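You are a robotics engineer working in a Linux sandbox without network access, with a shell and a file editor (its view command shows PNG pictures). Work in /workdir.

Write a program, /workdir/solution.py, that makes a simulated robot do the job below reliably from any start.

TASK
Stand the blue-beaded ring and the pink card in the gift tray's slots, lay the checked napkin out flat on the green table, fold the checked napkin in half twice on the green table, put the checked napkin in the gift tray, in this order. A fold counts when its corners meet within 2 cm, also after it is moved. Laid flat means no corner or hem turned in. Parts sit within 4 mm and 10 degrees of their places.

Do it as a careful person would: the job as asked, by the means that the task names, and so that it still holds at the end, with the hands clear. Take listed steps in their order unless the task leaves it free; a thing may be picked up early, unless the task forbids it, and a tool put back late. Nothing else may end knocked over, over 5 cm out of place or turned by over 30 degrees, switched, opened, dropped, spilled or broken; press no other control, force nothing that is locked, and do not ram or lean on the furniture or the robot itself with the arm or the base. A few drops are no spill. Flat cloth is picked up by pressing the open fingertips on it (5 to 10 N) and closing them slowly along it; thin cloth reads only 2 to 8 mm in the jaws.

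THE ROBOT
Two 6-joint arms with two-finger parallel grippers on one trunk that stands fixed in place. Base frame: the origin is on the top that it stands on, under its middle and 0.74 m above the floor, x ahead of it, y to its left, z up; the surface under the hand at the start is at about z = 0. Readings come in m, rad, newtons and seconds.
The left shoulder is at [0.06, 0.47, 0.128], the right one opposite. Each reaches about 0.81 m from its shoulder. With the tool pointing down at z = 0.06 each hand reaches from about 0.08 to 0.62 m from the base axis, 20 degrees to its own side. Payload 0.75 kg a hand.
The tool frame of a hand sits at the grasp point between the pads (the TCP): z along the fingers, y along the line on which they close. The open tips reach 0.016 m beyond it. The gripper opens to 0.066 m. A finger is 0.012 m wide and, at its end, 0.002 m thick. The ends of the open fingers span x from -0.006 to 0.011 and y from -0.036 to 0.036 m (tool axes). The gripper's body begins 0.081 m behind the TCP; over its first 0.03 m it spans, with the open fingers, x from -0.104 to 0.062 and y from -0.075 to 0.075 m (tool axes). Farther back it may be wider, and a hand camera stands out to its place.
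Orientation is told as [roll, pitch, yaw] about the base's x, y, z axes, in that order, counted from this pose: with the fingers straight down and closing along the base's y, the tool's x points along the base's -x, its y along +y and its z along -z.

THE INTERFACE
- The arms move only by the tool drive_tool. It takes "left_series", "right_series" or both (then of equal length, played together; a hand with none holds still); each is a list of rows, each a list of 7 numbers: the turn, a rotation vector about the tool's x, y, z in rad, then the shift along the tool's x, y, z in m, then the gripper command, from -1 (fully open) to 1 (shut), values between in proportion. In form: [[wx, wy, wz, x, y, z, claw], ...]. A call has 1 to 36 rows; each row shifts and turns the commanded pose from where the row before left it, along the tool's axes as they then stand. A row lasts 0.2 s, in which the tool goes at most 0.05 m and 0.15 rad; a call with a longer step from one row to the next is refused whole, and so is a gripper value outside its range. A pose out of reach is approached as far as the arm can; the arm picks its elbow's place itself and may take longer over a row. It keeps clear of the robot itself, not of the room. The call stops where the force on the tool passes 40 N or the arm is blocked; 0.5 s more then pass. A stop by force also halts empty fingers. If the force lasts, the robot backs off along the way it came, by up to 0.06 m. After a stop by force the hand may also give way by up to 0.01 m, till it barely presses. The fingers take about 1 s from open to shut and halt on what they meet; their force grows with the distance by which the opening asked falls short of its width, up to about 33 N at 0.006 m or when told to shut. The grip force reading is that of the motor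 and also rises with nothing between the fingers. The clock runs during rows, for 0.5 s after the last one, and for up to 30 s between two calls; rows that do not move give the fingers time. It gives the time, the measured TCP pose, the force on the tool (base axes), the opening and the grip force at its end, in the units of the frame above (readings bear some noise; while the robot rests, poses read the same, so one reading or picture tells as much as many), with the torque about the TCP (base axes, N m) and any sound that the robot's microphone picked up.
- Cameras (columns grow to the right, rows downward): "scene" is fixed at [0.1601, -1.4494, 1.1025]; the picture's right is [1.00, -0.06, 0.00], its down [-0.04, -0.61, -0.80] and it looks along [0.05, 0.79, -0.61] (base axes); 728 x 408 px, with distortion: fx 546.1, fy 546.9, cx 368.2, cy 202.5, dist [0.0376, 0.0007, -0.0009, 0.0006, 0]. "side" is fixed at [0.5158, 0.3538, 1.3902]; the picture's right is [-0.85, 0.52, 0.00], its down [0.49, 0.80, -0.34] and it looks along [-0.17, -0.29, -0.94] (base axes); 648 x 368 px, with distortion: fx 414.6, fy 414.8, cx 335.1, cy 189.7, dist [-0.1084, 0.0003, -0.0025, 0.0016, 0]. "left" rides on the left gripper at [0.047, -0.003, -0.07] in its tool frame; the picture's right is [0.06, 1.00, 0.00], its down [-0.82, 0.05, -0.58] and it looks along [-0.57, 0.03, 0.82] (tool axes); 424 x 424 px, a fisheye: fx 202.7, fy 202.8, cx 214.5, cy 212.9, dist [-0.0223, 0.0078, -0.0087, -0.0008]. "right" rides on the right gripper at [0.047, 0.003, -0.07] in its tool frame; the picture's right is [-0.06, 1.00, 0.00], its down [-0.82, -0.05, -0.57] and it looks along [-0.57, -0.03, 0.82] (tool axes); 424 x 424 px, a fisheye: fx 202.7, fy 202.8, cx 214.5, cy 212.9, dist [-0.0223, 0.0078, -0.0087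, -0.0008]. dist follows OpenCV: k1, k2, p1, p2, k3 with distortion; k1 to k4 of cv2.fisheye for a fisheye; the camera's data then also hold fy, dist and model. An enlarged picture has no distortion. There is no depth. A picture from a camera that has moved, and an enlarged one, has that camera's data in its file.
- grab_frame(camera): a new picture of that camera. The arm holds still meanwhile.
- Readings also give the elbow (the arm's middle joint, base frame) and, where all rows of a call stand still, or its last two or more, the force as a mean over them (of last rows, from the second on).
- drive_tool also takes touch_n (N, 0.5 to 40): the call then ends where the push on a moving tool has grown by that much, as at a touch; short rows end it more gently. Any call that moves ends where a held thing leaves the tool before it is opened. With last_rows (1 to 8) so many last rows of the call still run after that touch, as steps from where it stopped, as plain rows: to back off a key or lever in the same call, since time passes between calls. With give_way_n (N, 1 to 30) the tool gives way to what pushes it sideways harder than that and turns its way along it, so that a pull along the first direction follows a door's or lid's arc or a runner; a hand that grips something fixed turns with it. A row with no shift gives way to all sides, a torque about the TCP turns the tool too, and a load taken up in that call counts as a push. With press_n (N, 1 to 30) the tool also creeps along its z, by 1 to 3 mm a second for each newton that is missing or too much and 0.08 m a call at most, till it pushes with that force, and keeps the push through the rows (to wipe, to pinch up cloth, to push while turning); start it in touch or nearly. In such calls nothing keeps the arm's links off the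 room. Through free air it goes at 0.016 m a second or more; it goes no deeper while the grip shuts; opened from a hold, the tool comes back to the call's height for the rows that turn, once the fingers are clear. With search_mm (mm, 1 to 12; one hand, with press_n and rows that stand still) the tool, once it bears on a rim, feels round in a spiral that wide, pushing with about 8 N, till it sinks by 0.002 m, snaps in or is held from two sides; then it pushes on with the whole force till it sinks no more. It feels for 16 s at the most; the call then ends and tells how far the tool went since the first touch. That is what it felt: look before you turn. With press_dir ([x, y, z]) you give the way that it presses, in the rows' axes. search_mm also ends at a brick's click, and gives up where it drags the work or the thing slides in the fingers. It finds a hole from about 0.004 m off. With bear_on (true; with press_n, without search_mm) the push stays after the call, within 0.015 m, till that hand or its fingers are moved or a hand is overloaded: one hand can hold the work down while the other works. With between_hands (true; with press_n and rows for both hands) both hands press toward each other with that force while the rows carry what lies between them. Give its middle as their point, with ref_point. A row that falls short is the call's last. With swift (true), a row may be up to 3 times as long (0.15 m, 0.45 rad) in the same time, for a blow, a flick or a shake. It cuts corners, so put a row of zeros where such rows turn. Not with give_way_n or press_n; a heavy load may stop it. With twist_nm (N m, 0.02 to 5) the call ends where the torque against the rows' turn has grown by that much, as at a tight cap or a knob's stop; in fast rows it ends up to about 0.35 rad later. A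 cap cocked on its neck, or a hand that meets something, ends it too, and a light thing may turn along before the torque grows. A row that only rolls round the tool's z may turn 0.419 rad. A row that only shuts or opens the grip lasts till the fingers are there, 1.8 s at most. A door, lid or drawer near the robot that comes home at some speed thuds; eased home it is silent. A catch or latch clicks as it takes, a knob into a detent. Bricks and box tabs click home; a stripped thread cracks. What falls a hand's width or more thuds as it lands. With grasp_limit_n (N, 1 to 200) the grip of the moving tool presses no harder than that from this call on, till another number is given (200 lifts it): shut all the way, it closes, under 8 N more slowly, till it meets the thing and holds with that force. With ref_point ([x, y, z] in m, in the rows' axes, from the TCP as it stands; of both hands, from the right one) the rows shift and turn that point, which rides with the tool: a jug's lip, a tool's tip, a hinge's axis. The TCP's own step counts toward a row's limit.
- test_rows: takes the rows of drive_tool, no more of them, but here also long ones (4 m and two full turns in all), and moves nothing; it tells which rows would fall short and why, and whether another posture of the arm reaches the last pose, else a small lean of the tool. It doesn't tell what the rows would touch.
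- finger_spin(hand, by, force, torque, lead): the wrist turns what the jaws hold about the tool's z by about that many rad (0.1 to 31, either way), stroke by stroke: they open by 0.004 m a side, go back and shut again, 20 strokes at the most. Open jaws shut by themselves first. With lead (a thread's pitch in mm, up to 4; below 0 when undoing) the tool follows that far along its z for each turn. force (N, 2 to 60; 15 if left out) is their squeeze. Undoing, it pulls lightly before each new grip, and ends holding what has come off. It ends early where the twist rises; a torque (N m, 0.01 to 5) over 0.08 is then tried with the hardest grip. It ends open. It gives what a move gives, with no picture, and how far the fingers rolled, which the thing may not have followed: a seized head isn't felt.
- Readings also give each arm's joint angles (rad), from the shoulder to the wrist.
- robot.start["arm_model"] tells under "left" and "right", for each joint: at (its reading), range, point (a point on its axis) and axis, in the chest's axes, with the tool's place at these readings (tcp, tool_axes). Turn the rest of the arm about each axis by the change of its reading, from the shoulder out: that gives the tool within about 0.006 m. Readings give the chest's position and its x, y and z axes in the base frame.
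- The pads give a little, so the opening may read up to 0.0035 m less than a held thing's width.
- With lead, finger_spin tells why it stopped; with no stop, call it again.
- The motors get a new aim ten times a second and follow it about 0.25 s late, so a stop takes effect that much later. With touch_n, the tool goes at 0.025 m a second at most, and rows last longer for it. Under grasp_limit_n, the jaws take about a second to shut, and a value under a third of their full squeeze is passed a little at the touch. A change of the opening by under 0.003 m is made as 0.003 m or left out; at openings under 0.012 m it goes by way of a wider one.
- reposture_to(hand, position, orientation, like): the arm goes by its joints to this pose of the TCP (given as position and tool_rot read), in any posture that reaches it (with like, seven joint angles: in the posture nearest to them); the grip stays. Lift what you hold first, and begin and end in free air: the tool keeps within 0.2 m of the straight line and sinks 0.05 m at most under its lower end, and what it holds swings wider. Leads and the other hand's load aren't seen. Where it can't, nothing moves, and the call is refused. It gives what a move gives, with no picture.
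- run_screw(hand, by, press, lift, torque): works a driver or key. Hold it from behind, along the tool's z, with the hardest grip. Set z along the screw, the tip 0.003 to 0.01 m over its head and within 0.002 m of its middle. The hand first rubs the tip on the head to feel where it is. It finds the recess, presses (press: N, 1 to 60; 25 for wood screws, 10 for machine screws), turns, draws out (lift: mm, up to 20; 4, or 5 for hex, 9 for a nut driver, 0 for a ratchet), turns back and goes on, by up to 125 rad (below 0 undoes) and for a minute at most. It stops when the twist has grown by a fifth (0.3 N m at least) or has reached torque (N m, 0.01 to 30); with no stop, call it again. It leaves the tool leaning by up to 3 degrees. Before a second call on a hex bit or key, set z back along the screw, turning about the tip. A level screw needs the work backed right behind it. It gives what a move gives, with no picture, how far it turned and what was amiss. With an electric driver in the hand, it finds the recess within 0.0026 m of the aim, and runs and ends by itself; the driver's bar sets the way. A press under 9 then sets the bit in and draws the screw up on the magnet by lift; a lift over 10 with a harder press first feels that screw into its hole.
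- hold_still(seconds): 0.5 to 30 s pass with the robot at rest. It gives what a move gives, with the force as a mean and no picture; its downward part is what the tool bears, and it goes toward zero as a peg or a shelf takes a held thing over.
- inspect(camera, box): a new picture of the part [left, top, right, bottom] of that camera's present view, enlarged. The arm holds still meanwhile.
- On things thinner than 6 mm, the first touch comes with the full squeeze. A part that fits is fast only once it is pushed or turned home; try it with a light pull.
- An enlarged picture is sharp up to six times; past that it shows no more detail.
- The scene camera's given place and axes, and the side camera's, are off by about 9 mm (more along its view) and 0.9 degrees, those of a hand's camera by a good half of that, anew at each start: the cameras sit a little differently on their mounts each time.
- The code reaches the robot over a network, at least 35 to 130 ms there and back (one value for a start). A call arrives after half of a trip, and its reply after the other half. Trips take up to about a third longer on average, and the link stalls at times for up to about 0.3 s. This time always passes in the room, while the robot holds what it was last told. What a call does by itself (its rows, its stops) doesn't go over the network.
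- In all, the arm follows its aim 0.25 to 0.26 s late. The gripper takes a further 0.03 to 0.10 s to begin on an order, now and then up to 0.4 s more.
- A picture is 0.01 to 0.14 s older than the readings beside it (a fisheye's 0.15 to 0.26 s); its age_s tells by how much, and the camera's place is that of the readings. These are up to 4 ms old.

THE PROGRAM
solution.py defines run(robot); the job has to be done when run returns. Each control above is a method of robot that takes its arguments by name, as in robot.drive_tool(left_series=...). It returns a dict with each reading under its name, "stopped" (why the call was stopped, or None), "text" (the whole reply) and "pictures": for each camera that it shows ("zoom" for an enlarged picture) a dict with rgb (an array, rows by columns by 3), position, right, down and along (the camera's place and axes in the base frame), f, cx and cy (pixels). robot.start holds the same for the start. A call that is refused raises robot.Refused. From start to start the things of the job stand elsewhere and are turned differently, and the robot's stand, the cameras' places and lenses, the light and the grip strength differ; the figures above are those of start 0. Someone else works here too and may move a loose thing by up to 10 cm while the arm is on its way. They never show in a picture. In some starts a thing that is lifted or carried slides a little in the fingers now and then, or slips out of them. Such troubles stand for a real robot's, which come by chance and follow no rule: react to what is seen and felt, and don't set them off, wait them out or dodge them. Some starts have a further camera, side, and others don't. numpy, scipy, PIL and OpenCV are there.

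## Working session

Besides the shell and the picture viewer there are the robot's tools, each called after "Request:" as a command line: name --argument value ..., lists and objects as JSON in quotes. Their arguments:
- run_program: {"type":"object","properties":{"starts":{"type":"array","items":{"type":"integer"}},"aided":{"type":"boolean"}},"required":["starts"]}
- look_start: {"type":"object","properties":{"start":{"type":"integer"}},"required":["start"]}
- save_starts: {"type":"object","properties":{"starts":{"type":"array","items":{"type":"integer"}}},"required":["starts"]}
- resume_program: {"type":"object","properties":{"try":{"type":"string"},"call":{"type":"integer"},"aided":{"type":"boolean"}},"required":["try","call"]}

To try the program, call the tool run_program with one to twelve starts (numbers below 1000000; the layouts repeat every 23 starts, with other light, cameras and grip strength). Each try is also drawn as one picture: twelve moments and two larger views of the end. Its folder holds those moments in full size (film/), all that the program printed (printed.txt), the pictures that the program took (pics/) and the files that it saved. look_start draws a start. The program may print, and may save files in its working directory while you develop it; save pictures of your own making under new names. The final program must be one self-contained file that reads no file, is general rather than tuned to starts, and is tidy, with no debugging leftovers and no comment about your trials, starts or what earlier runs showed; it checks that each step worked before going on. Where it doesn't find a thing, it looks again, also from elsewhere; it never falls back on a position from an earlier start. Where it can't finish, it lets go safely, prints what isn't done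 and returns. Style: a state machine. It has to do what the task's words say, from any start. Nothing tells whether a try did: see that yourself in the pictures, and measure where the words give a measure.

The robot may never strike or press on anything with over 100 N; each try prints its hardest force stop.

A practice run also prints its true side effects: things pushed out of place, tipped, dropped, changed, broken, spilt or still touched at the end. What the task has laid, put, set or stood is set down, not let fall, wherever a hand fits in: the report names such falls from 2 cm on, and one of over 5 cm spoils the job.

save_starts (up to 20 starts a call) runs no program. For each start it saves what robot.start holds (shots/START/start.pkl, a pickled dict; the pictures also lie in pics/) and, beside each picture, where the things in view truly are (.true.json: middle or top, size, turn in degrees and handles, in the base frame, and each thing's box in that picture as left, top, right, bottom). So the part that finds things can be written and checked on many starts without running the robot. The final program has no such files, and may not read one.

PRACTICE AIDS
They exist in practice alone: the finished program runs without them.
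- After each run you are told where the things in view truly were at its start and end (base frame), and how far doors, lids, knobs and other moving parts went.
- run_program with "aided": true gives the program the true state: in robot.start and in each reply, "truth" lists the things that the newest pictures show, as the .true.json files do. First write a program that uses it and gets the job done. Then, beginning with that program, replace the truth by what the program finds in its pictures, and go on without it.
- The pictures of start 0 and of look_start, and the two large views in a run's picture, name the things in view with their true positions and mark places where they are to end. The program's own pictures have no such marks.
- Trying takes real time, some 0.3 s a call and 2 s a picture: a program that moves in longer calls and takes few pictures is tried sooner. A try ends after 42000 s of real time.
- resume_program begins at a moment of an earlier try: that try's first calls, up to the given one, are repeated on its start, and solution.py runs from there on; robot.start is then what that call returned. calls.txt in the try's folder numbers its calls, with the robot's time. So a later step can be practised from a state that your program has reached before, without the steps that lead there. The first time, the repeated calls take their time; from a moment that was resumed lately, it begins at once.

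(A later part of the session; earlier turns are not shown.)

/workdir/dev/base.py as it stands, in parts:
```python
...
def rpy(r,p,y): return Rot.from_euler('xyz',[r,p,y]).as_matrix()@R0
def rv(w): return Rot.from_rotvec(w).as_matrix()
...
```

Request:
run_program --starts '[3,4,5,6]' --aided true

```text
start 3: the program ran to its end; ended at 70 s after 75 calls; force stops 0; side effects: none; picture: runs/004_start3/film.png
truly, at the start (base frame, m): blue-beaded ring middle [0.13, 0.253, 0.038], turned 119.0 degrees; pink card middle [0.211, 0.435, 0.038], turned -80.0 degrees; checked napkin middle [0.406, 0.308, 0.025], its own corners [[0.299, 0.316, 0.018], [0.372, 0.226, 0.001], [0.402, 0.239, 0.015], [0.446, 0.439, 0.005]], 20% lying open; green table top [0.33, 0.005, 0.0], turned -90.0 degrees; gift tray top [0.305, -0.33, 0.005], turned -90.0 degrees; gift tray middle [0.33, -0.33, 0.016], turned -90.0 degrees; ring block middle [0.21, 0.275, 0.015], turned -90.0 degrees; card stand middle [0.212, 0.435, 0.013], turned -80.0 degrees; fretwork pane middle [0.142, -0.7, 0.053], turned 0.0 degrees; fretwork pane middle [0.142, -0.75, 0.053], turned 0.0 degrees; pink votive middle [0.28, -0.85, 0.03], turned -90.0 degrees; pane block middle [0.142, -0.775, 0.013], turned -90.0 degrees; fretwork pane middle [0.142, -0.8, 0.053], turned 0.0 degrees
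truly, at the end (base frame, m): blue-beaded ring middle [0.13, 0.253, 0.038], turned 119.0 degrees; pink card middle [0.211, 0.435, 0.038], turned -80.0 degrees; checked napkin middle [0.406, 0.308, 0.025], its own corners [[0.299, 0.316, 0.018], [0.372, 0.226, 0.001], [0.402, 0.239, 0.015], [0.446, 0.439, 0.005]], 20% lying open; green table top [0.33, 0.005, 0.0], turned -90.0 degrees; gift tray top [0.305, -0.33, 0.005], turned -90.0 degrees; ring block middle [0.21, 0.275, 0.015], turned -90.0 degrees; card stand middle [0.212, 0.435, 0.013], turned -80.0 degrees; gift tray middle [0.33, -0.33, 0.016], turned -90.0 degrees
2  ] err [-0.0057  0.0002 -0.0003] [-0.003  0.007  0.   ] None F [-5.6, 0.6, -2.2] w 0.0661 t 54.2 real 4.0
right n 6 at [ 0.2382 -0.4074  0.2108] err [ 0.0009  0.0022 -0.0002] [-0.002 -0.005 -0.005] None F [4.7, 2.3, 2.1] w 0.0661 t 54.2 real 4.0
left n 7 at [0.2278 0.1945 0.2318] err [0.     0.0022 0.0006] [-0.001 -0.006  0.001] None F [-2.4, 5.0, -3.7] w 0.0661 t 56.6 real 6.6
right n 7 at [ 0.2538 -0.2868  0.151 ] err [-0.0017 -0.0039 -0.0006] [-0.012 -0.006 -0.009] None F [-3.7, -4.4, -1.4] w 0.0661 t 56.6 real 6.6
left n 7 at [0.2304 0.1879 0.1542] err [-0.0002 -0.0011 -0.0046] [0.015 0.008 0.002] None F [3.8, -5.1, 0.7] w 0.0661 t 59.1 real 4.8
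right n 7 at [ 0.4353 -0.3637  0.2317] err [-0.0042 -0.0007  0.001 ] [-0.007  0.003  0.005] None F [-5.6, -2.5, -2.7] w 0.0661 t 59.1 real 4.8
left n 8 at [0.2472 0.2371 0.1408] err [ 0.     -0.0038 -0.0032] [ 0.006  0.001 -0.003] None F [3.5, -4.6, -0.6] w 0.0661 t 61.7 real 4.5
right n 8 at [ 0.2865 -0.1685  0.2399] err [ 0.0002 -0.0011 -0.0012] [-0.013 -0.013 -0.   ] None F [-3.1, -6.5, -3.7] w 0.0661 t 61.7 real 4.5
left n 4 at [0.3154 0.3294 0.1538] err [-0.0034 -0.0025  0.0003] [-0.008 -0.002  0.007] None F [-5.0, 2.9, -1.4] w 0.0661 t 63.6 real 2.9
right n 4 at [ 0.2718 -0.2526  0.1952] err [ 0.002   0.0035 -0.0043] [-0.016 -0.    -0.001] None F [3.2, 5.5, 1.0] w 0.0661 t 63.6 real 2.9
right n 1 at [ 0.2722 -0.2535  0.1953] err [ 0.0014  0.0026 -0.0052] [-0.016 -0.    -0.001] None F [3.4, 4.0, -0.7] w 0.0661 t 64.7 real 1.6
right n 1 at [ 0.2722 -0.2545  0.1954] err [ 0.0004  0.0016 -0.0061] [-0.018  0.003 -0.001] None F [1.0, 3.1, -2.3] w 0.0661 t 65.5 real 2.0
right n 1 at [ 0.2718 -0.2551  0.1956] err [-0.001   0.001  -0.0069] [-0.021  0.005 -0.   ] None F [0.2, 1.3, -4.9] w 0.0661 t 66.3 real 1.4
right n 1 at [ 0.2734 -0.2559  0.197 ] err [-0.0004  0.0002 -0.0065] [-0.021  0.005 -0.   ] None F [-1.7, -0.1, -3.9] w 0.0661 t 67.1 real 1.8
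right n 1 at [ 0.2741 -0.2556  0.199 ] err [-0.0007  0.0005 -0.0055] [-0.018  0.001 -0.001] None F [-1.7, -0.9, -4.9] w 0.0661 t 67.9 real 1.8
right n 1 at [ 0.2747 -0.2559  0.1998] err [-0.0011  0.0002 -0.0057] [-0.016  0.002 -0.001] None F [-1.4, -1.5, -4.6] w 0.0661 t 68.7 real 1.6
right n 1 at [ 0.2758 -0.2558  0.2019] err [-0.001   0.0003 -0.0046] [-0.014 -0.001  0.   ] None F [-3.1, -2.0, -4.4] w 0.0661 t 69.5 real 1.5
right n 1 at [ 0.2764 -0.2558  0.2037] err [-0.0014  0.0003 -0.0038] [-0.014 -0.001  0.   ] None F [-1.7, -1.5, -3.3] w 0.0661 t 70.3 real 1.5

start 4: the program ran to its end; ended at 69 s after 75 calls; force stops 0; side effects: none; picture: runs/004_start4/film.png
truly, at the start (base frame, m): blue-beaded ring middle [0.125, 0.227, 0.038], turned 142.0 degrees; pink card middle [0.256, 0.366, 0.038], turned -102.0 degrees; checked napkin middle [0.385, 0.222, 0.023], its own corners [[0.283, 0.286, 0.006], [0.314, 0.166, 0.001], [0.331, 0.191, 0.015], [0.466, 0.284, 0.001]], 22% lying open; green table top [0.33, -0.045, 0.0], turned -90.0 degrees; gift tray top [0.305, -0.38, 0.005], turned -90.0 degrees; card stand middle [0.257, 0.366, 0.013], turned -102.0 degrees; ring block middle [0.21, 0.225, 0.015], turned -90.0 degrees; gift tray middle [0.33, -0.38, 0.016], turned -90.0 degrees
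truly, at the end (base frame, m): blue-beaded ring middle [0.125, 0.227, 0.038], turned 142.0 degrees; pink card middle [0.256, 0.366, 0.038], turned -102.0 degrees; checked napkin middle [0.385, 0.222, 0.023], its own corners [[0.283, 0.286, 0.006], [0.314, 0.166, 0.001], [0.331, 0.191, 0.015], [0.466, 0.284, 0.001]], 22% lying open; green table top [0.33, -0.045, 0.0], turned -90.0 degrees; gift tray top [0.305, -0.38, 0.005], turned -90.0 degrees; card stand middle [0.257, 0.366, 0.013], turned -102.0 degrees; ring block middle [0.21, 0.225, 0.015], turned -90.0 degrees; gift tray middle [0.33, -0.38, 0.016], turned -90.0 degrees
ps so far: 1']
left n 8 at [0.286  0.2493 0.1381] err [ 0.0388  0.0084 -0.0059] [0.008 0.078 0.164] None F [4.9, -5.1, 0.1] w 0.066 t 60.5 real 8.4
right n 8 at [ 0.2748 -0.17    0.234 ] err [-0.0115 -0.0026 -0.0071] [ 0.009 -0.006  0.1  ] None F [-2.2, -4.7, -2.4] w 0.066 t 60.5 real 8.4
   TEXT ['hardest press of base, trunk or arm so far: 127 N', 'stops so far: 1']
left n 4 at [0.3366 0.3528 0.1478] err [ 0.0178  0.0209 -0.0057] [-0.006  0.077  0.171] None F [-5.6, 2.0, -2.7] w 0.066 t 62.2 real 3.6
right n 4 at [ 0.2719 -0.2531  0.1861] err [ 0.0021  0.003  -0.0134] [0.001 0.004 0.099] None F [4.9, 6.0, 1.7] w 0.066 t 62.2 real 3.6
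   TEXT ['hardest press of base, trunk or arm so far: 127 N', 'stops so far: 1']
right n 1 at [ 0.2718 -0.2552  0.1861] err [ 0.001   0.0009 -0.0144] [-0.001  0.008  0.099] None F [2.0, 2.6, -1.9] w 0.066 t 63.2 real 1.5
   TEXT ['hardest press of base, trunk or arm so far: 127 N', 'stops so far: 1']
right n 1 at [ 0.2718 -0.2563  0.1862] err [ 0.     -0.0002 -0.0153] [-0.004  0.009  0.099] None F [1.2, 1.1, -3.2] w 0.066 t 64.0 real 1.7
   TEXT ['hardest press of base, trunk or arm so far: 127 N', 'stops so far: 1']
right n 1 at [ 0.2719 -0.2572  0.1865] err [-0.0009 -0.0011 -0.016 ] [-0.005  0.012  0.099] None F [-0.6, 0.3, -3.7] w 0.066 t 64.8 real 2.1
   TEXT ['hardest press of base, trunk or arm so far: 127 N', 'stops so far: 1']
right n 1 at [ 0.2723 -0.2571  0.1884] err [-0.0015 -0.001  -0.0151] [-0.005  0.012  0.099] None F [-0.6, 0.1, -4.5] w 0.066 t 65.6 real 2.5
   TEXT ['hardest press of base, trunk or arm so far: 127 N', 'stops so far: 1']
right n 1 at [ 0.2735 -0.2574  0.1905] err [-0.0013 -0.0013 -0.014 ] [-0.004  0.01   0.099] None F [-1.0, -0.6, -4.5] w 0.066 t 66.5 real 2.3
   TEXT ['hardest press of base, trunk or arm so far: 127 N', 'stops so far: 1']
right n 1 at [ 0.2747 -0.2575  0.1922] err [-0.0011 -0.0014 -0.0133] [-0.001  0.008  0.099] None F [-1.2, -1.5, -3.7] w 0.066 t 67.3 real 2.1
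   TEXT ['hardest press of base, trunk or arm so far: 127 N', 'stops so far: 1']
right n 1 at [ 0.275  -0.2573  0.1929] err [-0.0018 -0.0012 -0.0136] [-0.001  0.006  0.099] None F [-1.9, -1.0, -4.5] w 0.066 t 68.1 real 2.1
   TEXT ['hardest press of base, trunk or arm so far: 127 N', 'stops so far: 1']
right n 1 at [ 0.2755 -0.2566  0.1947] err [-0.0023 -0.0005 -0.0128] [0.    0.004 0.099] None F [-2.2, -2.1, -4.4] w 0.066 t 68.9 real 1.5
   TEXT ['hardest press of base, trunk or arm so far: 127 N', 'stops so far: 1']

start 5: the program ran to its end; ended at 68 s after 75 calls; force stops 0; side effects: none; picture: runs/004_start5/film.png
truly, at the start (base frame, m): blue-beaded ring middle [0.07, 0.119, 0.038], turned 49.0 degrees; pink card middle [0.17, 0.267, 0.038], turned -89.0 degrees; checked napkin middle [0.372, 0.411, 0.024], its own corners [[0.279, 0.392, 0.015], [0.359, 0.33, 0.001], [0.353, 0.35, 0.013], [0.389, 0.557, 0.005]], 21% lying open; green table top [0.33, 0.005, 0.0], turned -90.0 degrees; gift tray top [0.305, -0.33, 0.005], turned -90.0 degrees; card stand middle [0.171, 0.267, 0.013], turned -89.0 degrees; ring block middle [0.047, 0.214, 0.015], turned -52.0 degrees; gift tray middle [0.33, -0.33, 0.016], turned -90.0 degrees
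truly, at the end (base frame, m): blue-beaded ring middle [0.07, 0.119, 0.038], turned 49.0 degrees; pink card middle [0.17, 0.267, 0.038], turned -89.0 degrees; checked napkin middle [0.372, 0.411, 0.024], its own corners [[0.279, 0.392, 0.015], [0.359, 0.33, 0.001], [0.353, 0.35, 0.013], [0.389, 0.557, 0.005]], 21% lying open; green table top [0.33, 0.005, 0.0], turned -90.0 degrees; gift tray top [0.305, -0.33, 0.005], turned -90.0 degrees; card stand middle [0.171, 0.267, 0.013], turned -89.0 degrees; gift tray middle [0.33, -0.33, 0.016], turned -90.0 degrees; ring block middle [0.047, 0.214, 0.015], turned -52.0 degrees
6 at [0.4114 0.3453 0.2216] err [-0.0067  0.0002  0.0013] [-0.009  0.007  0.005] None F [-7.1, 1.6, -3.0] w 0.066 t 52.7 real 5.1
right n 6 at [ 0.239  -0.4083  0.213 ] err [0.0017 0.0013 0.002 ] [ 0.022 -0.005 -0.003] None F [3.4, 2.2, 2.0] w 0.066 t 52.7 real 5.1
left n 7 at [0.2275 0.1938 0.232 ] err [-0.0003  0.0015  0.0008] [-0.005 -0.009  0.004] None F [-3.4, 6.4, -5.1] w 0.066 t 55.0 real 4.1
right n 7 at [ 0.2536 -0.2875  0.1532] err [-0.0019 -0.0046  0.0016] [ 0.01  -0.004 -0.005] None F [-3.7, -4.0, -1.2] w 0.066 t 55.0 real 4.1
left n 7 at [0.2317 0.1867 0.1556] err [ 0.0011 -0.0023 -0.0032] [0.011 0.011 0.002] None F [4.5, -6.3, 1.8] w 0.066 t 57.3 real 4.8
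right n 7 at [ 0.4358 -0.3644  0.2283] err [-0.0037 -0.0014 -0.0024] [0.02  0.013 0.003] None F [-6.7, -2.6, -2.7] w 0.066 t 57.3 real 4.8
left n 8 at [0.2475 0.2366 0.1405] err [ 0.0003 -0.0043 -0.0035] [ 0.004  0.001 -0.008] None F [3.7, -5.5, -0.2] w 0.066 t 59.8 real 7.7
right n 8 at [ 0.287  -0.1701  0.2441] err [ 0.0007 -0.0027  0.003 ] [ 0.007 -0.004  0.002] None F [-2.9, -5.8, -6.1] w 0.066 t 59.8 real 7.7
left n 4 at [0.3139 0.3313 0.153 ] err [-0.0049 -0.0006 -0.0005] [-0.012  0.002  0.003] None F [-5.7, 4.1, -3.4] w 0.066 t 61.5 real 3.1
right n 4 at [ 0.2718 -0.2527  0.1993] err [ 0.002   0.0034 -0.0002] [ 0.009  0.    -0.001] None F [5.3, 5.4, 1.2] w 0.066 t 61.5 real 3.1
right n 1 at [ 0.2724 -0.2544  0.199 ] err [ 0.0016  0.0017 -0.0015] [ 0.009  0.002 -0.001] None F [4.0, 4.0, 0.9] w 0.066 t 62.5 real 2.1
right n 1 at [ 0.2718 -0.2551  0.1992] err [ 0.      0.001  -0.0023] [0.005 0.004 0.   ] None F [2.7, 2.4, -1.5] w 0.066 t 63.3 real 1.7
right n 1 at [ 0.272  -0.2562  0.1992] err [-0.0008 -0.0001 -0.0033] [ 0.004  0.007 -0.001] None F [-1.0, -0.1, -3.8] w 0.066 t 64.0 real 1.7
right n 1 at [ 0.2729 -0.2568  0.2004] err [-0.0009 -0.0007 -0.0031] [ 0.002  0.007 -0.002] None F [-2.1, -0.8, -4.8] w 0.066 t 64.8 real 1.6
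right n 1 at [ 0.273  -0.2565  0.2015] err [-0.0018 -0.0004 -0.003 ] [ 0.005  0.005 -0.002] None F [-3.3, -0.9, -4.7] w 0.066 t 65.6 real 2.0
right n 1 at [ 0.2741 -0.2564  0.2032] err [-0.0017 -0.0003 -0.0023] [ 0.007  0.003 -0.002] None F [-3.1, -2.1, -5.1] w 0.066 t 66.3 real 1.7
right n 1 at [ 0.2752 -0.2563  0.2054] err [-0.0016 -0.0002 -0.0011] [ 0.009  0.    -0.002] None F [-3.5, -2.1, -5.0] w 0.066 t 67.1 real 1.6
right n 1 at [ 0.276  -0.2567  0.2065] err [-0.0018 -0.0006 -0.001 ] [ 0.011 -0.001 -0.002] None F [-4.5, -2.0, -4.9] w 0.066 t 67.9 real 2.2

start 6: the program ran to its end; ended at 71 s after 75 calls; force stops 0; side effects: none; picture: runs/004_start6/film.png
truly, at the start (base frame, m): blue-beaded ring middle [0.127, 0.292, 0.038], turned 159.0 degrees; pink card middle [0.236, 0.428, 0.038], turned -68.0 degrees; checked napkin middle [0.408, 0.293, 0.024], its own corners [[0.302, 0.297, 0.009], [0.389, 0.221, 0.001], [0.391, 0.221, 0.019], [0.433, 0.418, 0.003]], 19% lying open; green table top [0.33, 0.005, 0.0], turned -90.0 degrees; gift tray top [0.305, -0.33, 0.005], turned -90.0 degrees; card stand middle [0.237, 0.429, 0.013], turned -68.0 degrees; ring block middle [0.21, 0.275, 0.015], turned -90.0 degrees; gift tray middle [0.33, -0.33, 0.016], turned -90.0 degrees
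truly, at the end (base frame, m): blue-beaded ring middle [0.127, 0.292, 0.038], turned 159.0 degrees; pink card middle [0.236, 0.428, 0.038], turned -68.0 degrees; checked napkin middle [0.408, 0.293, 0.024], its own corners [[0.302, 0.297, 0.009], [0.389, 0.221, 0.001], [0.391, 0.221, 0.019], [0.433, 0.418, 0.003]], 19% lying open; green table top [0.33, 0.005, 0.0], turned -90.0 degrees; gift tray top [0.305, -0.33, 0.005], turned -90.0 degrees; ring block middle [0.21, 0.275, 0.015], turned -90.0 degrees; card stand middle [0.237, 0.429, 0.013], turned -68.0 degrees; gift tray middle [0.33, -0.33, 0.016], turned -90.0 degrees
0.4131 0.348  0.2201] err [-0.005   0.0029 -0.0002] [ 0.001 -0.     0.001] None F [-3.6, 1.1, -0.8] w 0.066 t 55.1 real 5.3
right n 6 at [ 0.238  -0.4095  0.2111] err [0.0007 0.0001 0.0001] [ 0.018  0.004 -0.006] None F [4.6, 1.6, 3.3] w 0.066 t 55.1 real 5.3
left n 7 at [0.2256 0.1946 0.2301] err [-0.0022  0.0023 -0.0011] [ 0.003 -0.014 -0.002] None F [-3.9, 5.8, -4.4] w 0.066 t 57.5 real 4.6
right n 7 at [ 0.2535 -0.2867  0.1546] err [-0.002  -0.0038  0.003 ] [ 0.014 -0.001 -0.007] None F [-4.0, -4.0, -1.2] w 0.066 t 57.5 real 4.6
left n 7 at [0.2307 0.188  0.1542] err [ 0.0001 -0.001  -0.0046] [ 0.017 -0.004  0.001] None F [4.8, -6.1, 1.8] w 0.066 t 59.9 real 4.5
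right n 7 at [ 0.4354 -0.3651  0.2298] err [-0.0041 -0.0021 -0.0009] [0.016 0.012 0.001] None F [-5.1, -2.2, -2.1] w 0.066 t 59.9 real 4.5
left n 8 at [0.2479 0.2383 0.1416] err [ 0.0007 -0.0026 -0.0024] [ 0.009 -0.009 -0.006] None F [2.7, -4.1, 0.1] w 0.066 t 62.5 real 4.4
right n 8 at [ 0.2844 -0.1722  0.2447] err [-0.0019 -0.0048  0.0036] [ 0.011 -0.005 -0.003] None F [-3.6, -6.6, -3.3] w 0.066 t 62.5 real 4.4
left n 4 at [0.3156 0.3326 0.1554] err [-0.0032  0.0007  0.0019] [-0.003 -0.006  0.006] None F [-5.7, 4.1, -3.3] w 0.066 t 64.3 real 3.1
right n 4 at [ 0.2693 -0.2532  0.1969] err [-0.0005  0.0029 -0.0026] [ 0.007  0.004 -0.002] None F [4.7, 5.6, 0.9] w 0.066 t 64.3 real 3.1
right n 1 at [ 0.2695 -0.2556  0.1968] err [-0.0013  0.0005 -0.0037] [ 0.004  0.009 -0.004] None F [1.5, 2.1, -2.2] w 0.066 t 65.4 real 1.6
right n 1 at [ 0.2697 -0.2563  0.1971] err [-0.0021 -0.0002 -0.0044] [ 0.002  0.009 -0.004] None F [-0.7, 0.8, -4.1] w 0.066 t 66.2 real 2.2
right n 1 at [ 0.2705 -0.2569  0.1987] err [-0.0023 -0.0008 -0.0038] [ 0.002  0.009 -0.002] None F [-1.5, -0.6, -5.1] w 0.066 t 67.1 real 1.9
right n 1 at [ 0.2715 -0.2573  0.1999] err [-0.0023 -0.0012 -0.0036] [ 0.002  0.008 -0.002] None F [-1.5, -0.4, -4.5] w 0.066 t 67.9 real 1.7
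right n 1 at [ 0.2725 -0.2571  0.2021] err [-0.0023 -0.001  -0.0024] [ 0.006  0.007 -0.003] None F [-3.0, 0.0, -3.8] w 0.066 t 68.7 real 1.7
right n 1 at [ 0.273  -0.258   0.2029] err [-0.0028 -0.0019 -0.0026] [ 0.004  0.007 -0.003] None F [-1.4, -0.7, -3.8] w 0.066 t 69.5 real 1.4
right n 1 at [ 0.2739 -0.2579  0.2047] err [-0.0029 -0.0018 -0.0018] [ 0.007  0.005 -0.003] None F [-2.5, -0.8, -3.9] w 0.066 t 70.3 real 1.5
right n 1 at [ 0.2751 -0.2581  0.2066] err [-0.0027 -0.002  -0.0009] [ 0.008  0.004 -0.003] None F [-2.5, -1.9, -4.6] w 0.066 t 71.1 real 1.5
```

```bash
cd /workdir; ls runs; tail -22 runs/*_start4/printed.txt
```

```text
003_start3
004_start3
004_start4
004_start5
004_start6
left n 8 at [0.286  0.2493 0.1381] err [ 0.0388  0.0084 -0.0059] [0.008 0.078 0.164] None F [4.9, -5.1, 0.1] w 0.066 t 60.5 real 8.4
right n 8 at [ 0.2748 -0.17    0.234 ] err [-0.0115 -0.0026 -0.0071] [ 0.009 -0.006  0.1  ] None F [-2.2, -4.7, -2.4] w 0.066 t 60.5 real 8.4
   TEXT ['hardest press of base, trunk or arm so far: 127 N', 'stops so far: 1']
left n 4 at [0.3366 0.3528 0.1478] err [ 0.0178  0.0209 -0.0057] [-0.006  0.077  0.171] None F [-5.6, 2.0, -2.7] w 0.066 t 62.2 real 3.6
right n 4 at [ 0.2719 -0.2531  0.1861] err [ 0.0021  0.003  -0.0134] [0.001 0.004 0.099] None F [4.9, 6.0, 1.7] w 0.066 t 62.2 real 3.6
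   TEXT ['hardest press of base, trunk or arm so far: 127 N', 'stops so far: 1']
right n 1 at [ 0.2718 -0.2552  0.1861] err [ 0.001   0.0009 -0.0144] [-0.001  0.008  0.099] None F [2.0, 2.6, -1.9] w 0.066 t 63.2 real 1.5
   TEXT ['hardest press of base, trunk or arm so far: 127 N', 'stops so far: 1']
right n 1 at [ 0.2718 -0.2563  0.1862] err [ 0.     -0.0002 -0.0153] [-0.004  0.009  0.099] None F [1.2, 1.1, -3.2] w 0.066 t 64.0 real 1.7
   TEXT ['hardest press of base, trunk or arm so far: 127 N', 'stops so far: 1']
right n 1 at [ 0.2719 -0.2572  0.1865] err [-0.0009 -0.0011 -0.016 ] [-0.005  0.012  0.099] None F [-0.6, 0.3, -3.7] w 0.066 t 64.8 real 2.1
   TEXT ['hardest press of base, trunk or arm so far: 127 N', 'stops so far: 1']
right n 1 at [ 0.2723 -0.2571  0.1884] err [-0.0015 -0.001  -0.0151] [-0.005  0.012  0.099] None F [-0.6, 0.1, -4.5] w 0.066 t 65.6 real 2.5
   TEXT ['hardest press of base, trunk or arm so far: 127 N', 'stops so far: 1']
right n 1 at [ 0.2735 -0.2574  0.1905] err [-0.0013 -0.0013 -0.014 ] [-0.004  0.01   0.099] None F [-1.0, -0.6, -4.5] w 0.066 t 66.5 real 2.3
   TEXT ['hardest press of base, trunk or arm so far: 127 N', 'stops so far: 1']
right n 1 at [ 0.2747 -0.2575  0.1922] err [-0.0011 -0.0014 -0.0133] [-0.001  0.008  0.099] None F [-1.2, -1.5, -3.7] w 0.066 t 67.3 real 2.1
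   TEXT ['hardest press of base, trunk or arm so far: 127 N', 'stops so far: 1']
right n 1 at [ 0.275  -0.2573  0.1929] err [-0.0018 -0.0012 -0.0136] [-0.001  0.006  0.099] None F [-1.9, -1.0, -4.5] w 0.066 t 68.1 real 2.1
   TEXT ['hardest press of base, trunk or arm so far: 127 N', 'stops so far: 1']
right n 1 at [ 0.2755 -0.2566  0.1947] err [-0.0023 -0.0005 -0.0128] [0.    0.004 0.099] None F [-2.2, -2.1, -4.4] w 0.066 t 68.9 real 1.5
   TEXT ['hardest press of base, trunk or arm so far: 127 N', 'stops so far: 1']
```

```bash
cd /workdir; grep -n -m1 -B5 -A1 TEXT runs/004_start4/printed.txt | cut -c1-420; python3 - <<'E'
import pickle
L=pickle.load(open('/workdir/runs/004_start4/log.pkl','rb'))['log']
for i,e in enumerate(L):
    if e['read']['stopped']: print(i,e['read'])
E
ls runs/004_start4/film
```

```text
6-right n 11 at [ 0.2681 -0.2151  0.2365] err [ 0.0013 -0.0017 -0.0061] [-0.01   0.011 -0.008] None F [0.5, 0.8, -4.5] w 0.066 t 8.4 real 7.7
7-left n 9 at [0.4405 0.3428 0.2144] err [-0.0007 -0.0001  0.0032] [-0.004 -0.008  0.001] None F [-8.0, 2.1, -3.6] w 0.066 t 11.2 real 7.3
8-right n 9 at [ 0.3352 -0.1756  0.2272] err [-0.0035 -0.0032  0.0037] [ 0.003  0.001 -0.002] None F [-5.7, -4.6, -3.1] w 0.066 t 11.2 real 7.3
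9-left n 8 at [0.2633 0.2983 0.1969] err [ 0.0342  0.0103 -0.002 ] [0.008 0.08  0.175] stopped in row 9 (left hand): the arm was blocked (upper arm on something outside); the commanded pose is now the measured one F [-1.7, 2.8, -3.6] w 0.066 t 13.7 real 5.6
10-right n 8 at [ 0.3531 -0.2076  0.2484] err [-0.0033  0.0052 -0.0076] [0.005 0.    0.097] stopped in row 9 (left hand): the arm was blocked (upper arm on something outside); the commanded pose is now the measured one F [2.5, 1.3, 3.6] w 0.066 t 13.7 real 5.6
11:   TEXT ['the left upper arm leant on something, up to 130 N', 'hardest press of base, trunk or arm so far: 127 N', 'stops so far: 1', 'stopped in row 9 (left hand): the arm was blocked (upper arm on something outside); the commanded pose is now the measured one']
12-left n 16 at [0.2758 0.3819 0.2304] err [ 0.0218  0.0124 -0.0021] [-0.004  0.074  0.161] None F [-5.1, 0.6, -4.1] w 0.066 t 18.0 real 9.8
6 {'stopped': 'stopped in row 9 (left hand): the arm was blocked (upper arm on something outside); the commanded pose is now the measured one', 't': 13.7, 'left_position': [0.2633, 0.2983, 0.1969], 'left_tool_rot': [0.197, 0.003, -1.696], 'left_force': [-1.7, 2.8, -3.6], 'left_moment': [-0.14, -0.2, -0.01], 'left_grip_width': 0.066, 'left_gripper_force': 0.1, 'left_joint angles': [0.796, -0.405, 0.0, 2.091, -0.131, 1.304, -0.878], 'left_elbow': [0.0161, 0.5148, 0.427], 'right_position': [0.3531, -0.2076, 0.2484], 'right_tool_rot': [0.064, -0.152, 0.829], 'right_force': [2.5, 1.3, 3.6], 'right_moment': [-0.15, 0.03, -0.02], 'right_grip_width': 0.066, 'right_gripper_force': 0.1, 'right_joint angles': [0.686, 0.019, 0.0, 1.489, 0.086, 1.492, -0.148], 'right_elbow': [0.1109, -0.4279, 0.427], "left joints allow a turn about the tool's z of": [2.094, -3.84], "right joints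 allow a turn about the tool's z of": [3.142, -2.793], 'the left upper arm leant on something, up to 130 N': '', 'chest position': [-0.0002, 0.0001, 0.1282], 'chest axes': [[1.0, 0.0, 0.0], [0.0, 1.0, 0.0], [0.0, 0.0, 1.0]], 'hardest press of base, trunk or arm so far': '127 N', 'stops so far': 1, 'stopped in row 9 (left hand)': 'the arm was blocked (upper arm on something outside); the commanded pose is now the measured one'}
7 {'stopped': 'stopped in row 9 (left hand): the arm was blocked (upper arm on something outside); the commanded pose is now the measured one', 't': 13.7, 'left_position': [0.2633, 0.2983, 0.1969], 'left_tool_rot': [0.197, 0.003, -1.696], 'left_force': [-1.7, 2.8, -3.6], 'left_moment': [-0.14, -0.2, -0.01], 'left_grip_width': 0.066, 'left_gripper_force': 0.1, 'left_joint angles': [0.796, -0.405, 0.0, 2.091, -0.131, 1.304, -0.878], 'left_elbow': [0.0161, 0.5148, 0.427], 'right_position': [0.3531, -0.2076, 0.2484], 'right_tool_rot': [0.064, -0.152, 0.829], 'right_force': [2.5, 1.3, 3.6], 'right_moment': [-0.15, 0.03, -0.02], 'right_grip_width': 0.066, 'right_gripper_force': 0.1, 'right_joint angles': [0.686, 0.019, 0.0, 1.489, 0.086, 1.492, -0.148], 'right_elbow': [0.1109, -0.4279, 0.427], "left joints allow a turn about the tool's z of": [2.094, -3.84], "right joints allow a turn about the tool's z of": [3.142, -2.793], 'the left upper arm leant on something, up to 130 N': '', 'chest position': [-0.0002, 0.0001, 0.1282], 'chest axes': [[1.0, 0.0, 0.0], [0.0, 1.0, 0.0], [0.0, 0.0, 1.0]], 'hardest press of base, trunk or arm so far': '127 N', 'stops so far': 1, 'stopped in row 9 (left hand)': 'the arm was blocked (upper arm on something outside); the commanded pose is now the measured one'}
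00_0s.png
01_5s.png
02_11s.png
03_18s.png
04_24s.png
05_30s.png
06_43s.png
07_48s.png
08_56s.png
09_61s.png
10_66s.png
11_69s.png
```

```bash
cd /workdir/dev && cat > cam.py <<'E'
import numpy as np, cv2
from base import *
class Cam:
    def __init__(s,pic,p=None,R=None):
        s.pic=pic; s.rgb=pic['rgb']
        s.p=np.array(pic['position'],float) if p is None else p
        if R is None:
            R=np.array([pic['right'],pic['down'],pic['along']],float).T
            u,_,v=np.linalg.svd(R); R=u@v
        s.R=R
        s.f=np.array([pic['f'],pic.get('fy',pic['f'])]); s.c=np.array([pic['cx'],pic['cy']])
        s.model=pic.get('model'); s.k=np.array(pic.get('dist',[0]*5),float)
    def at(s,p,R): return Cam(s.pic,p,R)
    def proj(s,P):
        X=(np.asarray(P,float)-s.p)@s.R
        if s.model=='fisheye':
            r=np.hypot(X[...,0],X[...,1]); t=np.arctan2(r,X[...,2]); t2=np.minimum(t*t,1.7); k=s.k
            d=t*(1+t2*(k[0]+t2*(k[1]+t2*(k[2]+t2*k[3]))))
            xy=X[...,:2]*(d/np.maximum(r,1e-12))[...,None]
        else:
            xy=X[...,:2]/np.maximum(X[...,2:],1e-6)
            if s.model=='radial':
                k=s.k; x,y=xy[...,0],xy[...,1]; r2=np.minimum(x*x+y*y,2); g=1+r2*(k[0]+r2*(k[1]+r2*k[4]))
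                xy=np.stack([x*g+2*k[2]*x*y+k[3]*(r2+2*x*x),y*g+k[2]*(r2+2*y*y)+2*k[3]*x*y],-1)
        return xy*s.f+s.c
    def ray(s,uv):
        xy=(np.asarray(uv,float)-s.c)/s.f
        if s.model=='fisheye':
            d=np.hypot(xy[...,0],xy[...,1]); t=d.copy(); k=s.k
            for _ in range(8):
                t2=np.minimum(t*t,1.7); t=d/(1+t2*(k[0]+t2*(k[1]+t2*(k[2]+t2*k[3]))))
            v=np.concatenate([xy*(np.sin(t)/np.maximum(d,1e-12))[...,None],np.cos(t)[...,None]],-1)
        else:
            if s.model=='radial':
                xy=cv2.undistortPoints(xy.reshape(-1,1,2),np.eye(3),s.k).reshape(xy.shape)
            v=np.concatenate([xy,np.ones_like(xy[...,:1])],-1); v/=np.linalg.norm(v,axis=-1,keepdims=True)
        return v@s.R.T
    def hit(s,uv,z=0):
        v=s.ray(uv); return s.p+v*((z-s.p[2])/v[...,2])[...,None]
def rect(c,sx,sy,z,yaw=0):
    a=np.array([[1,1],[-1,1],[-1,-1],[1,-1]])*[sx/2,sy/2]
    cs,sn=np.cos(yaw),np.sin(yaw)
    return np.c_[a@np.array([[cs,sn],[-sn,cs]])+np.array(c[:2]),[z]*4]
def poly(P,n=20):
    return np.concatenate([np.linspace(P[i],P[(i+1)%len(P)],n,endpoint=False) for i in range(len(P))])
def things(truth):
    return {t['name']+('_top' if 'top' in t else ''):t for t in truth}
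def overlay(c,T,sc=2):
    im=cv2.resize(c.rgb,None,fx=sc,fy=sc,interpolation=cv2.INTER_CUBIC)
    def d(P,col):
        for u in c.proj(P):
            if abs(u).max()<2000: cv2.circle(im,(int(round((u[0]+.5)*sc-.5)),int(round((u[1]+.5)*sc-.5))),1,col,-1)
    t=T['green table_top']; d(poly(rect(t['top'],.81,1.23,0),60),(255,0,0))
    t=T['gift tray']; d(poly(rect(t['centre'],.3,.25,.031),30),(255,0,0))
    for k in('ring block','card stand'):
        t=T[k]; d(poly(rect(t['centre'],*t['size'][:2],t['size'][2],np.radians(t['yaw'])),8),(255,0,255))
    t=T['blue-beaded ring']; a=np.linspace(0,6.28,30); d(np.c_[t['centre'][0]+.029*np.cos(a),t['centre'][1]+.029*np.sin(a),a*0+.076],(255,0,0))
    return im
E
python3 - <<'E'
from cam import *
D=pickle.load(open('/workdir/runs/004_start5/log.pkl','rb'))
T=things(D['start']['truth'])
ims=[overlay(Cam(D['log'][i]['pic']),T,1.5) for i in (0,1,8,9,20,21)]
cv2.imwrite('/workdir/pics/m.png',np.vstack([np.hstack(ims[0::2]),np.hstack(ims[1::2])])[...,::-1])
E
```

```text
(no output)
```

View /workdir/pics/m.png

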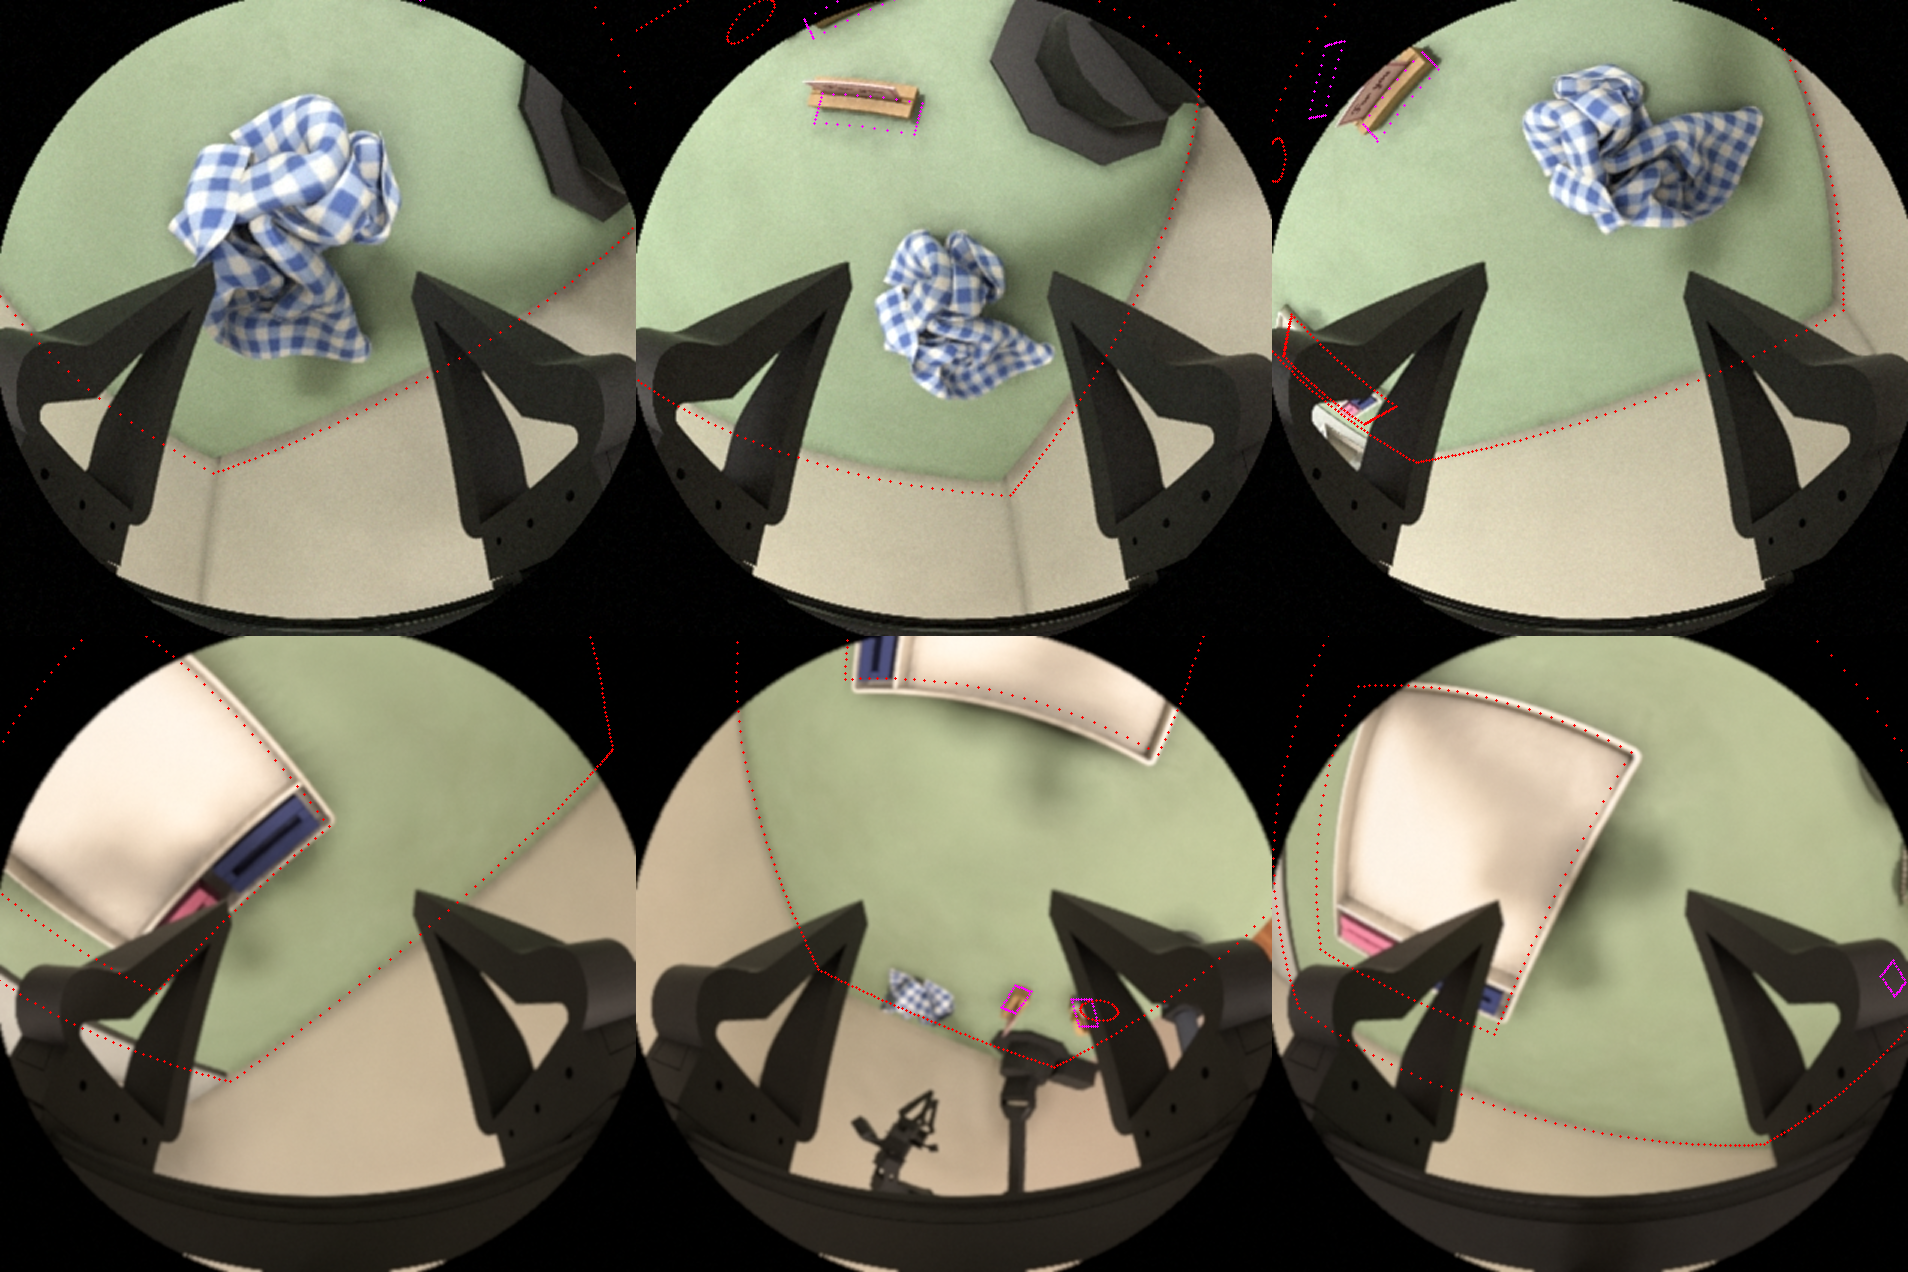

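```bash
cd /workdir/dev && cat > kin.py <<'E'
from base import *
class Arm:
    def __init__(s,start,h):
        m=start['arm_model'][h]; idx=[0,1,3,4,5,6]
        s.idx=idx
        c=np.array(start['chest position']); A=np.array(start['chest axes']).T
        s.at=np.array(m['at'])[idx]; s.pt=np.array(m['point'])[idx]@A.T+c; s.ax=np.array(m['axis'])[idx]@A.T
        s.ax/=np.linalg.norm(s.ax,axis=1,keepdims=True)
        s.rng=np.array(m['range'])[idx]; s.tcp=A@np.array(m['tcp'])+c
        R=A@np.array(m['tool_axes']).T; u,_,v=np.linalg.svd(R); s.R=u@v
    def fk(s,q):
        R=np.eye(3);t=np.zeros(3);pts=[];axs=[]
        for i in range(6):
            pts.append(R@s.pt[i]+t); axs.append(R@s.ax[i])
            Q=rv(s.ax[i]*(q[i]-s.at[i])); t=t+R@(s.pt[i]-Q@s.pt[i]); R=R@Q
        return R@s.tcp+t,R@s.R,np.array(pts),np.array(axs)
E
cat > edgefit.py <<'E'
from cam import *
from scipy.ndimage import map_coordinates, gaussian_filter
from scipy.optimize import least_squares
def box_sil(c,cen,sx,sy,z0,z1,yaw,n,trim=0.1):
    top=rect(cen,sx,sy,z1,yaw); bot=rect(cen,sx,sy,z0,yaw); out=[]
    for i in range(4):
        j=(i+1)%4; mid=(top[i]+top[j])/2; nr=mid-top.mean(0); nr/=np.linalg.norm(nr)
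        front=(c.p-mid)@nr>0
        a,b=(bot[i],bot[j]) if front else (top[i],top[j])
        P=np.linspace(a+(b-a)*trim,b-(b-a)*trim,n)
        out.append((P,np.tile((b-a)/np.linalg.norm(b-a),(n,1)),np.tile(nr,(n,1))))
    return [np.concatenate(x) for x in zip(*out)]
def model(c,T):
    t=T['green table_top']; P,D,N=box_sil(c,t['top'],.81,1.23,0,0,0,40,0.02); M=[(P,D,-N,np.zeros(len(P)))]
    t=T['gift tray']; P,D,N=box_sil(c,t['centre'],.3,.25,0,.031,0,16,0.07); M.append((P,D,N,np.ones(len(P))))
    for k in('ring block','card stand'):
        t=T[k]; P,D,N=box_sil(c,t['centre'],*t['size'][:2],0,t['size'][2],np.radians(t['yaw']),5,0.15); M.append((P,D,N,2*np.ones(len(P))))
    return [np.concatenate(x) for x in zip(*M)]
def maps(rgb):
    f=gaussian_filter(rgb.astype(float),(0.7,0.7,0)); s=f.sum(2)+30
    g=(f[...,1]-f[...,0])/s; b=(f[...,1]-f[...,2])/s
    return g,b,s
def search(c,mp,P,D,N,rad):
    g,b,s=mp
    u=c.proj(P); t=c.proj(P+D*1e-3)-u; t/=np.linalg.norm(t,axis=1,keepdims=True); n=np.c_[-t[:,1],t[:,0]]
    n*=np.sign(((c.proj(P+N*1e-3)-u)*n).sum(1))[:,None]
    k=np.arange(-rad-4,rad+4.01,0.5)
    S=u[:,None]+n[:,None]*k[None,:,None]
    sm=lambda m:map_coordinates(m,[S[...,1],S[...,0]],order=1,mode='constant')
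    G,Bb,V=sm(g),sm(b),sm(s)
    d=G[:,6:]-G[:,:-6]
    i=np.argmax(d[:,5:-5],1)+5; r=np.arange(len(P))
    w=np.stack([np.maximum(d[r,i+o]-0.5*d[r,i],0) for o in range(-5,6)],1)
    off=k[i+3]+0.5*(w*np.arange(-5,6)).sum(1)/np.maximum(w.sum(1),1e-9)
    vin=np.stack([V[r,i+3+o] for o in range(-8,9)],1).min(1)
    ok=(d[r,i]>0.018)&(vin>230)&(G[r,i+11]>0.015)&(Bb[r,i+11]>0.02)&(np.linalg.norm(u-c.c,axis=1)<205)
    return ok,u+n*off[:,None],n
def fit(c0,T):
    mp=maps(c0.rgb); x=np.zeros(6)
    for rad,sc in((16,4),(10,2),(5,1),(3,.6),(3,.6)):
        c=c0.at(c0.p+x[:3],rv(x[3:])@c0.R)
        P,D,N,K=model(c,T); ok,U,n=search(c,mp,P,D,N,rad)
        P,U,n,K=P[ok],U[ok],n[ok],K[ok]
        f=lambda x:np.r_[((c0.at(c0.p+x[:3],rv(x[3:])@c0.R).proj(P)-U)*n).sum(1),x[:3]/0.02,x[3:]/0.08]
        r=least_squares(f,x,loss='cauchy',f_scale=sc); x=r.x
    res=r.fun[:-6]; good=abs(res)<1.2
    return x,np.sqrt(np.diag(np.linalg.inv(r.jac.T@r.jac)))*0.5,(P[good],U[good],n[good],K[good]),res
if __name__=='__main__':
    import sys
    for run in sys.argv[1:]:
        D=pickle.load(open(run+'/log.pkl','rb')); T=things(D['start']['truth']); out=[]
        for e in D['log']:
            c=Cam(e['pic']); x,sd,obs,res=fit(c,T); out.append(dict(cam=e['cam'],x=x,sd=sd,obs=obs,read=e['read'],pic={k:v for k,v in e['pic'].items()}))
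        pickle.dump((D['start'],out),open(run+'/fit.pkl','wb'))
E
python3 edgefit.py ../runs/004_start[3456]
python3 - <<'E'
from edgefit import *
st,out=pickle.load(open('/workdir/runs/004_start5/fit.pkl','rb'))
for o in out[1::2]:
    c=Cam(o['pic']); q=np.array(o['read']['right_joint angles'])[[0,1,3,4,5,6]]
    R=rpy(*o['read']['right_tool_rot'])
    print(len(o['obs'][0]),np.round(R.T@o['x'][:3]*1e3,1),np.round(np.degrees(R.T@o['x'][3:]),1),'sd',np.round(o['sd'][:3].max()*1e3,1),np.round(q,2))
E
```

```text
1 [ 0. -0.  0.] [0. 0. 0.] sd 10.0 [ 0.53 -0.08  1.75  0.05  1.09  1.09]
4 [ 0.  -1.6 -3.1] [ 2.  -0.3  0.4] sd 10.2 [ 0.82 -0.16  1.73  0.11  1.49  0.46]
0 [0. 0. 0.] [0. 0. 0.] sd 10.0 [ 0.73  0.02  1.58  0.18  1.36 -0.77]
0 [ 0.  0. -0.] [-0.  0. -0.] sd 10.0 [ 0.68  0.02  1.48  0.08  1.51 -0.07]
0 [-0. -0. -0.] [ 0.  0. -0.] sd 10.0 [ 0.99 -0.27  1.84 -0.03  1.09 -0.84]
0 [0. 0. 0.] [0. 0. 0.] sd 10.0 [ 0.61 -0.24  1.76  0.02  1.78 -1.13]
2 [ 1.1 -0.5 -0.7] [ 0.1 -0.2 -0.1] sd 10.0 [ 0.33 -0.23  1.86 -0.2   1.18  0.76]
2 [-1.5 -1.  -3.2] [ 1.6 -1.4  0.2] sd 10.3 [0.71 0.25 1.36 0.02 1.58 1.17]
5 [0.2 0.  0.2] [ 1.   0.1 -1.1] sd 10.0 [ 0.44  0.01  1.51 -0.08  1.47  0.43]
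0 [0. 0. 0.] [0. 0. 0.] sd 10.0 [ 0.75  0.05  1.65 -0.02  1.13  0.2 ]
0 [0. 0. 0.] [0. 0. 0.] sd 10.0 [ 0.98 -0.06  1.84 -0.01  1.38  0.45]
3 [-2.  -1.  -1.7] [ 1.1 -0.  -1.3] sd 10.0 [ 0.5   0.12  1.71  0.07  1.4  -0.02]
0 [0. 0. 0.] [0. 0. 0.] sd 10.0 [ 0.54  0.4   1.2  -0.04  1.72 -0.81]
1 [-0.7  0.1 -1. ] [ 0.2 -0.6 -0.2] sd 10.0 [ 0.39 -0.1   1.76  0.06  1.45  0.42]
0 [0. 0. 0.] [0. 0. 0.] sd 10.0 [ 0.82 -0.39  2.4  -0.44  0.67  0.47]
0 [0. 0. 0.] [0. 0. 0.] sd 10.0 [ 0.53  0.08  1.44  0.13  1.21 -0.32]
0 [0. 0. 0.] [0. 0. 0.] sd 10.0 [ 0.9  -0.35  2.04  0.1   1.06  0.18]
0 [-0. -0. -0.] [ 0. -0. -0.] sd 10.0 [ 0.26 -0.7   2.22  0.06  1.43 -0.72]
0 [0. 0. 0.] [0. 0. 0.] sd 10.0 [ 0.73 -0.25  2.09  0.03  1.33 -0.56]
6 [ 2.2 -0.1 -1.9] [ 0.7  0.7 -0.8] sd 9.2 [ 0.48 -0.11  1.79 -0.46  1.18 -0.5 ]
0 [0. 0. 0.] [0. 0. 0.] sd 10.0 [ 1.02 -0.06  1.61 -0.18  1.42 -0.26]
0 [-0.  0.  0.] [ 0. -0.  0.] sd 10.0 [ 0.79 -0.18  1.86  0.02  1.46 -0.93]
```

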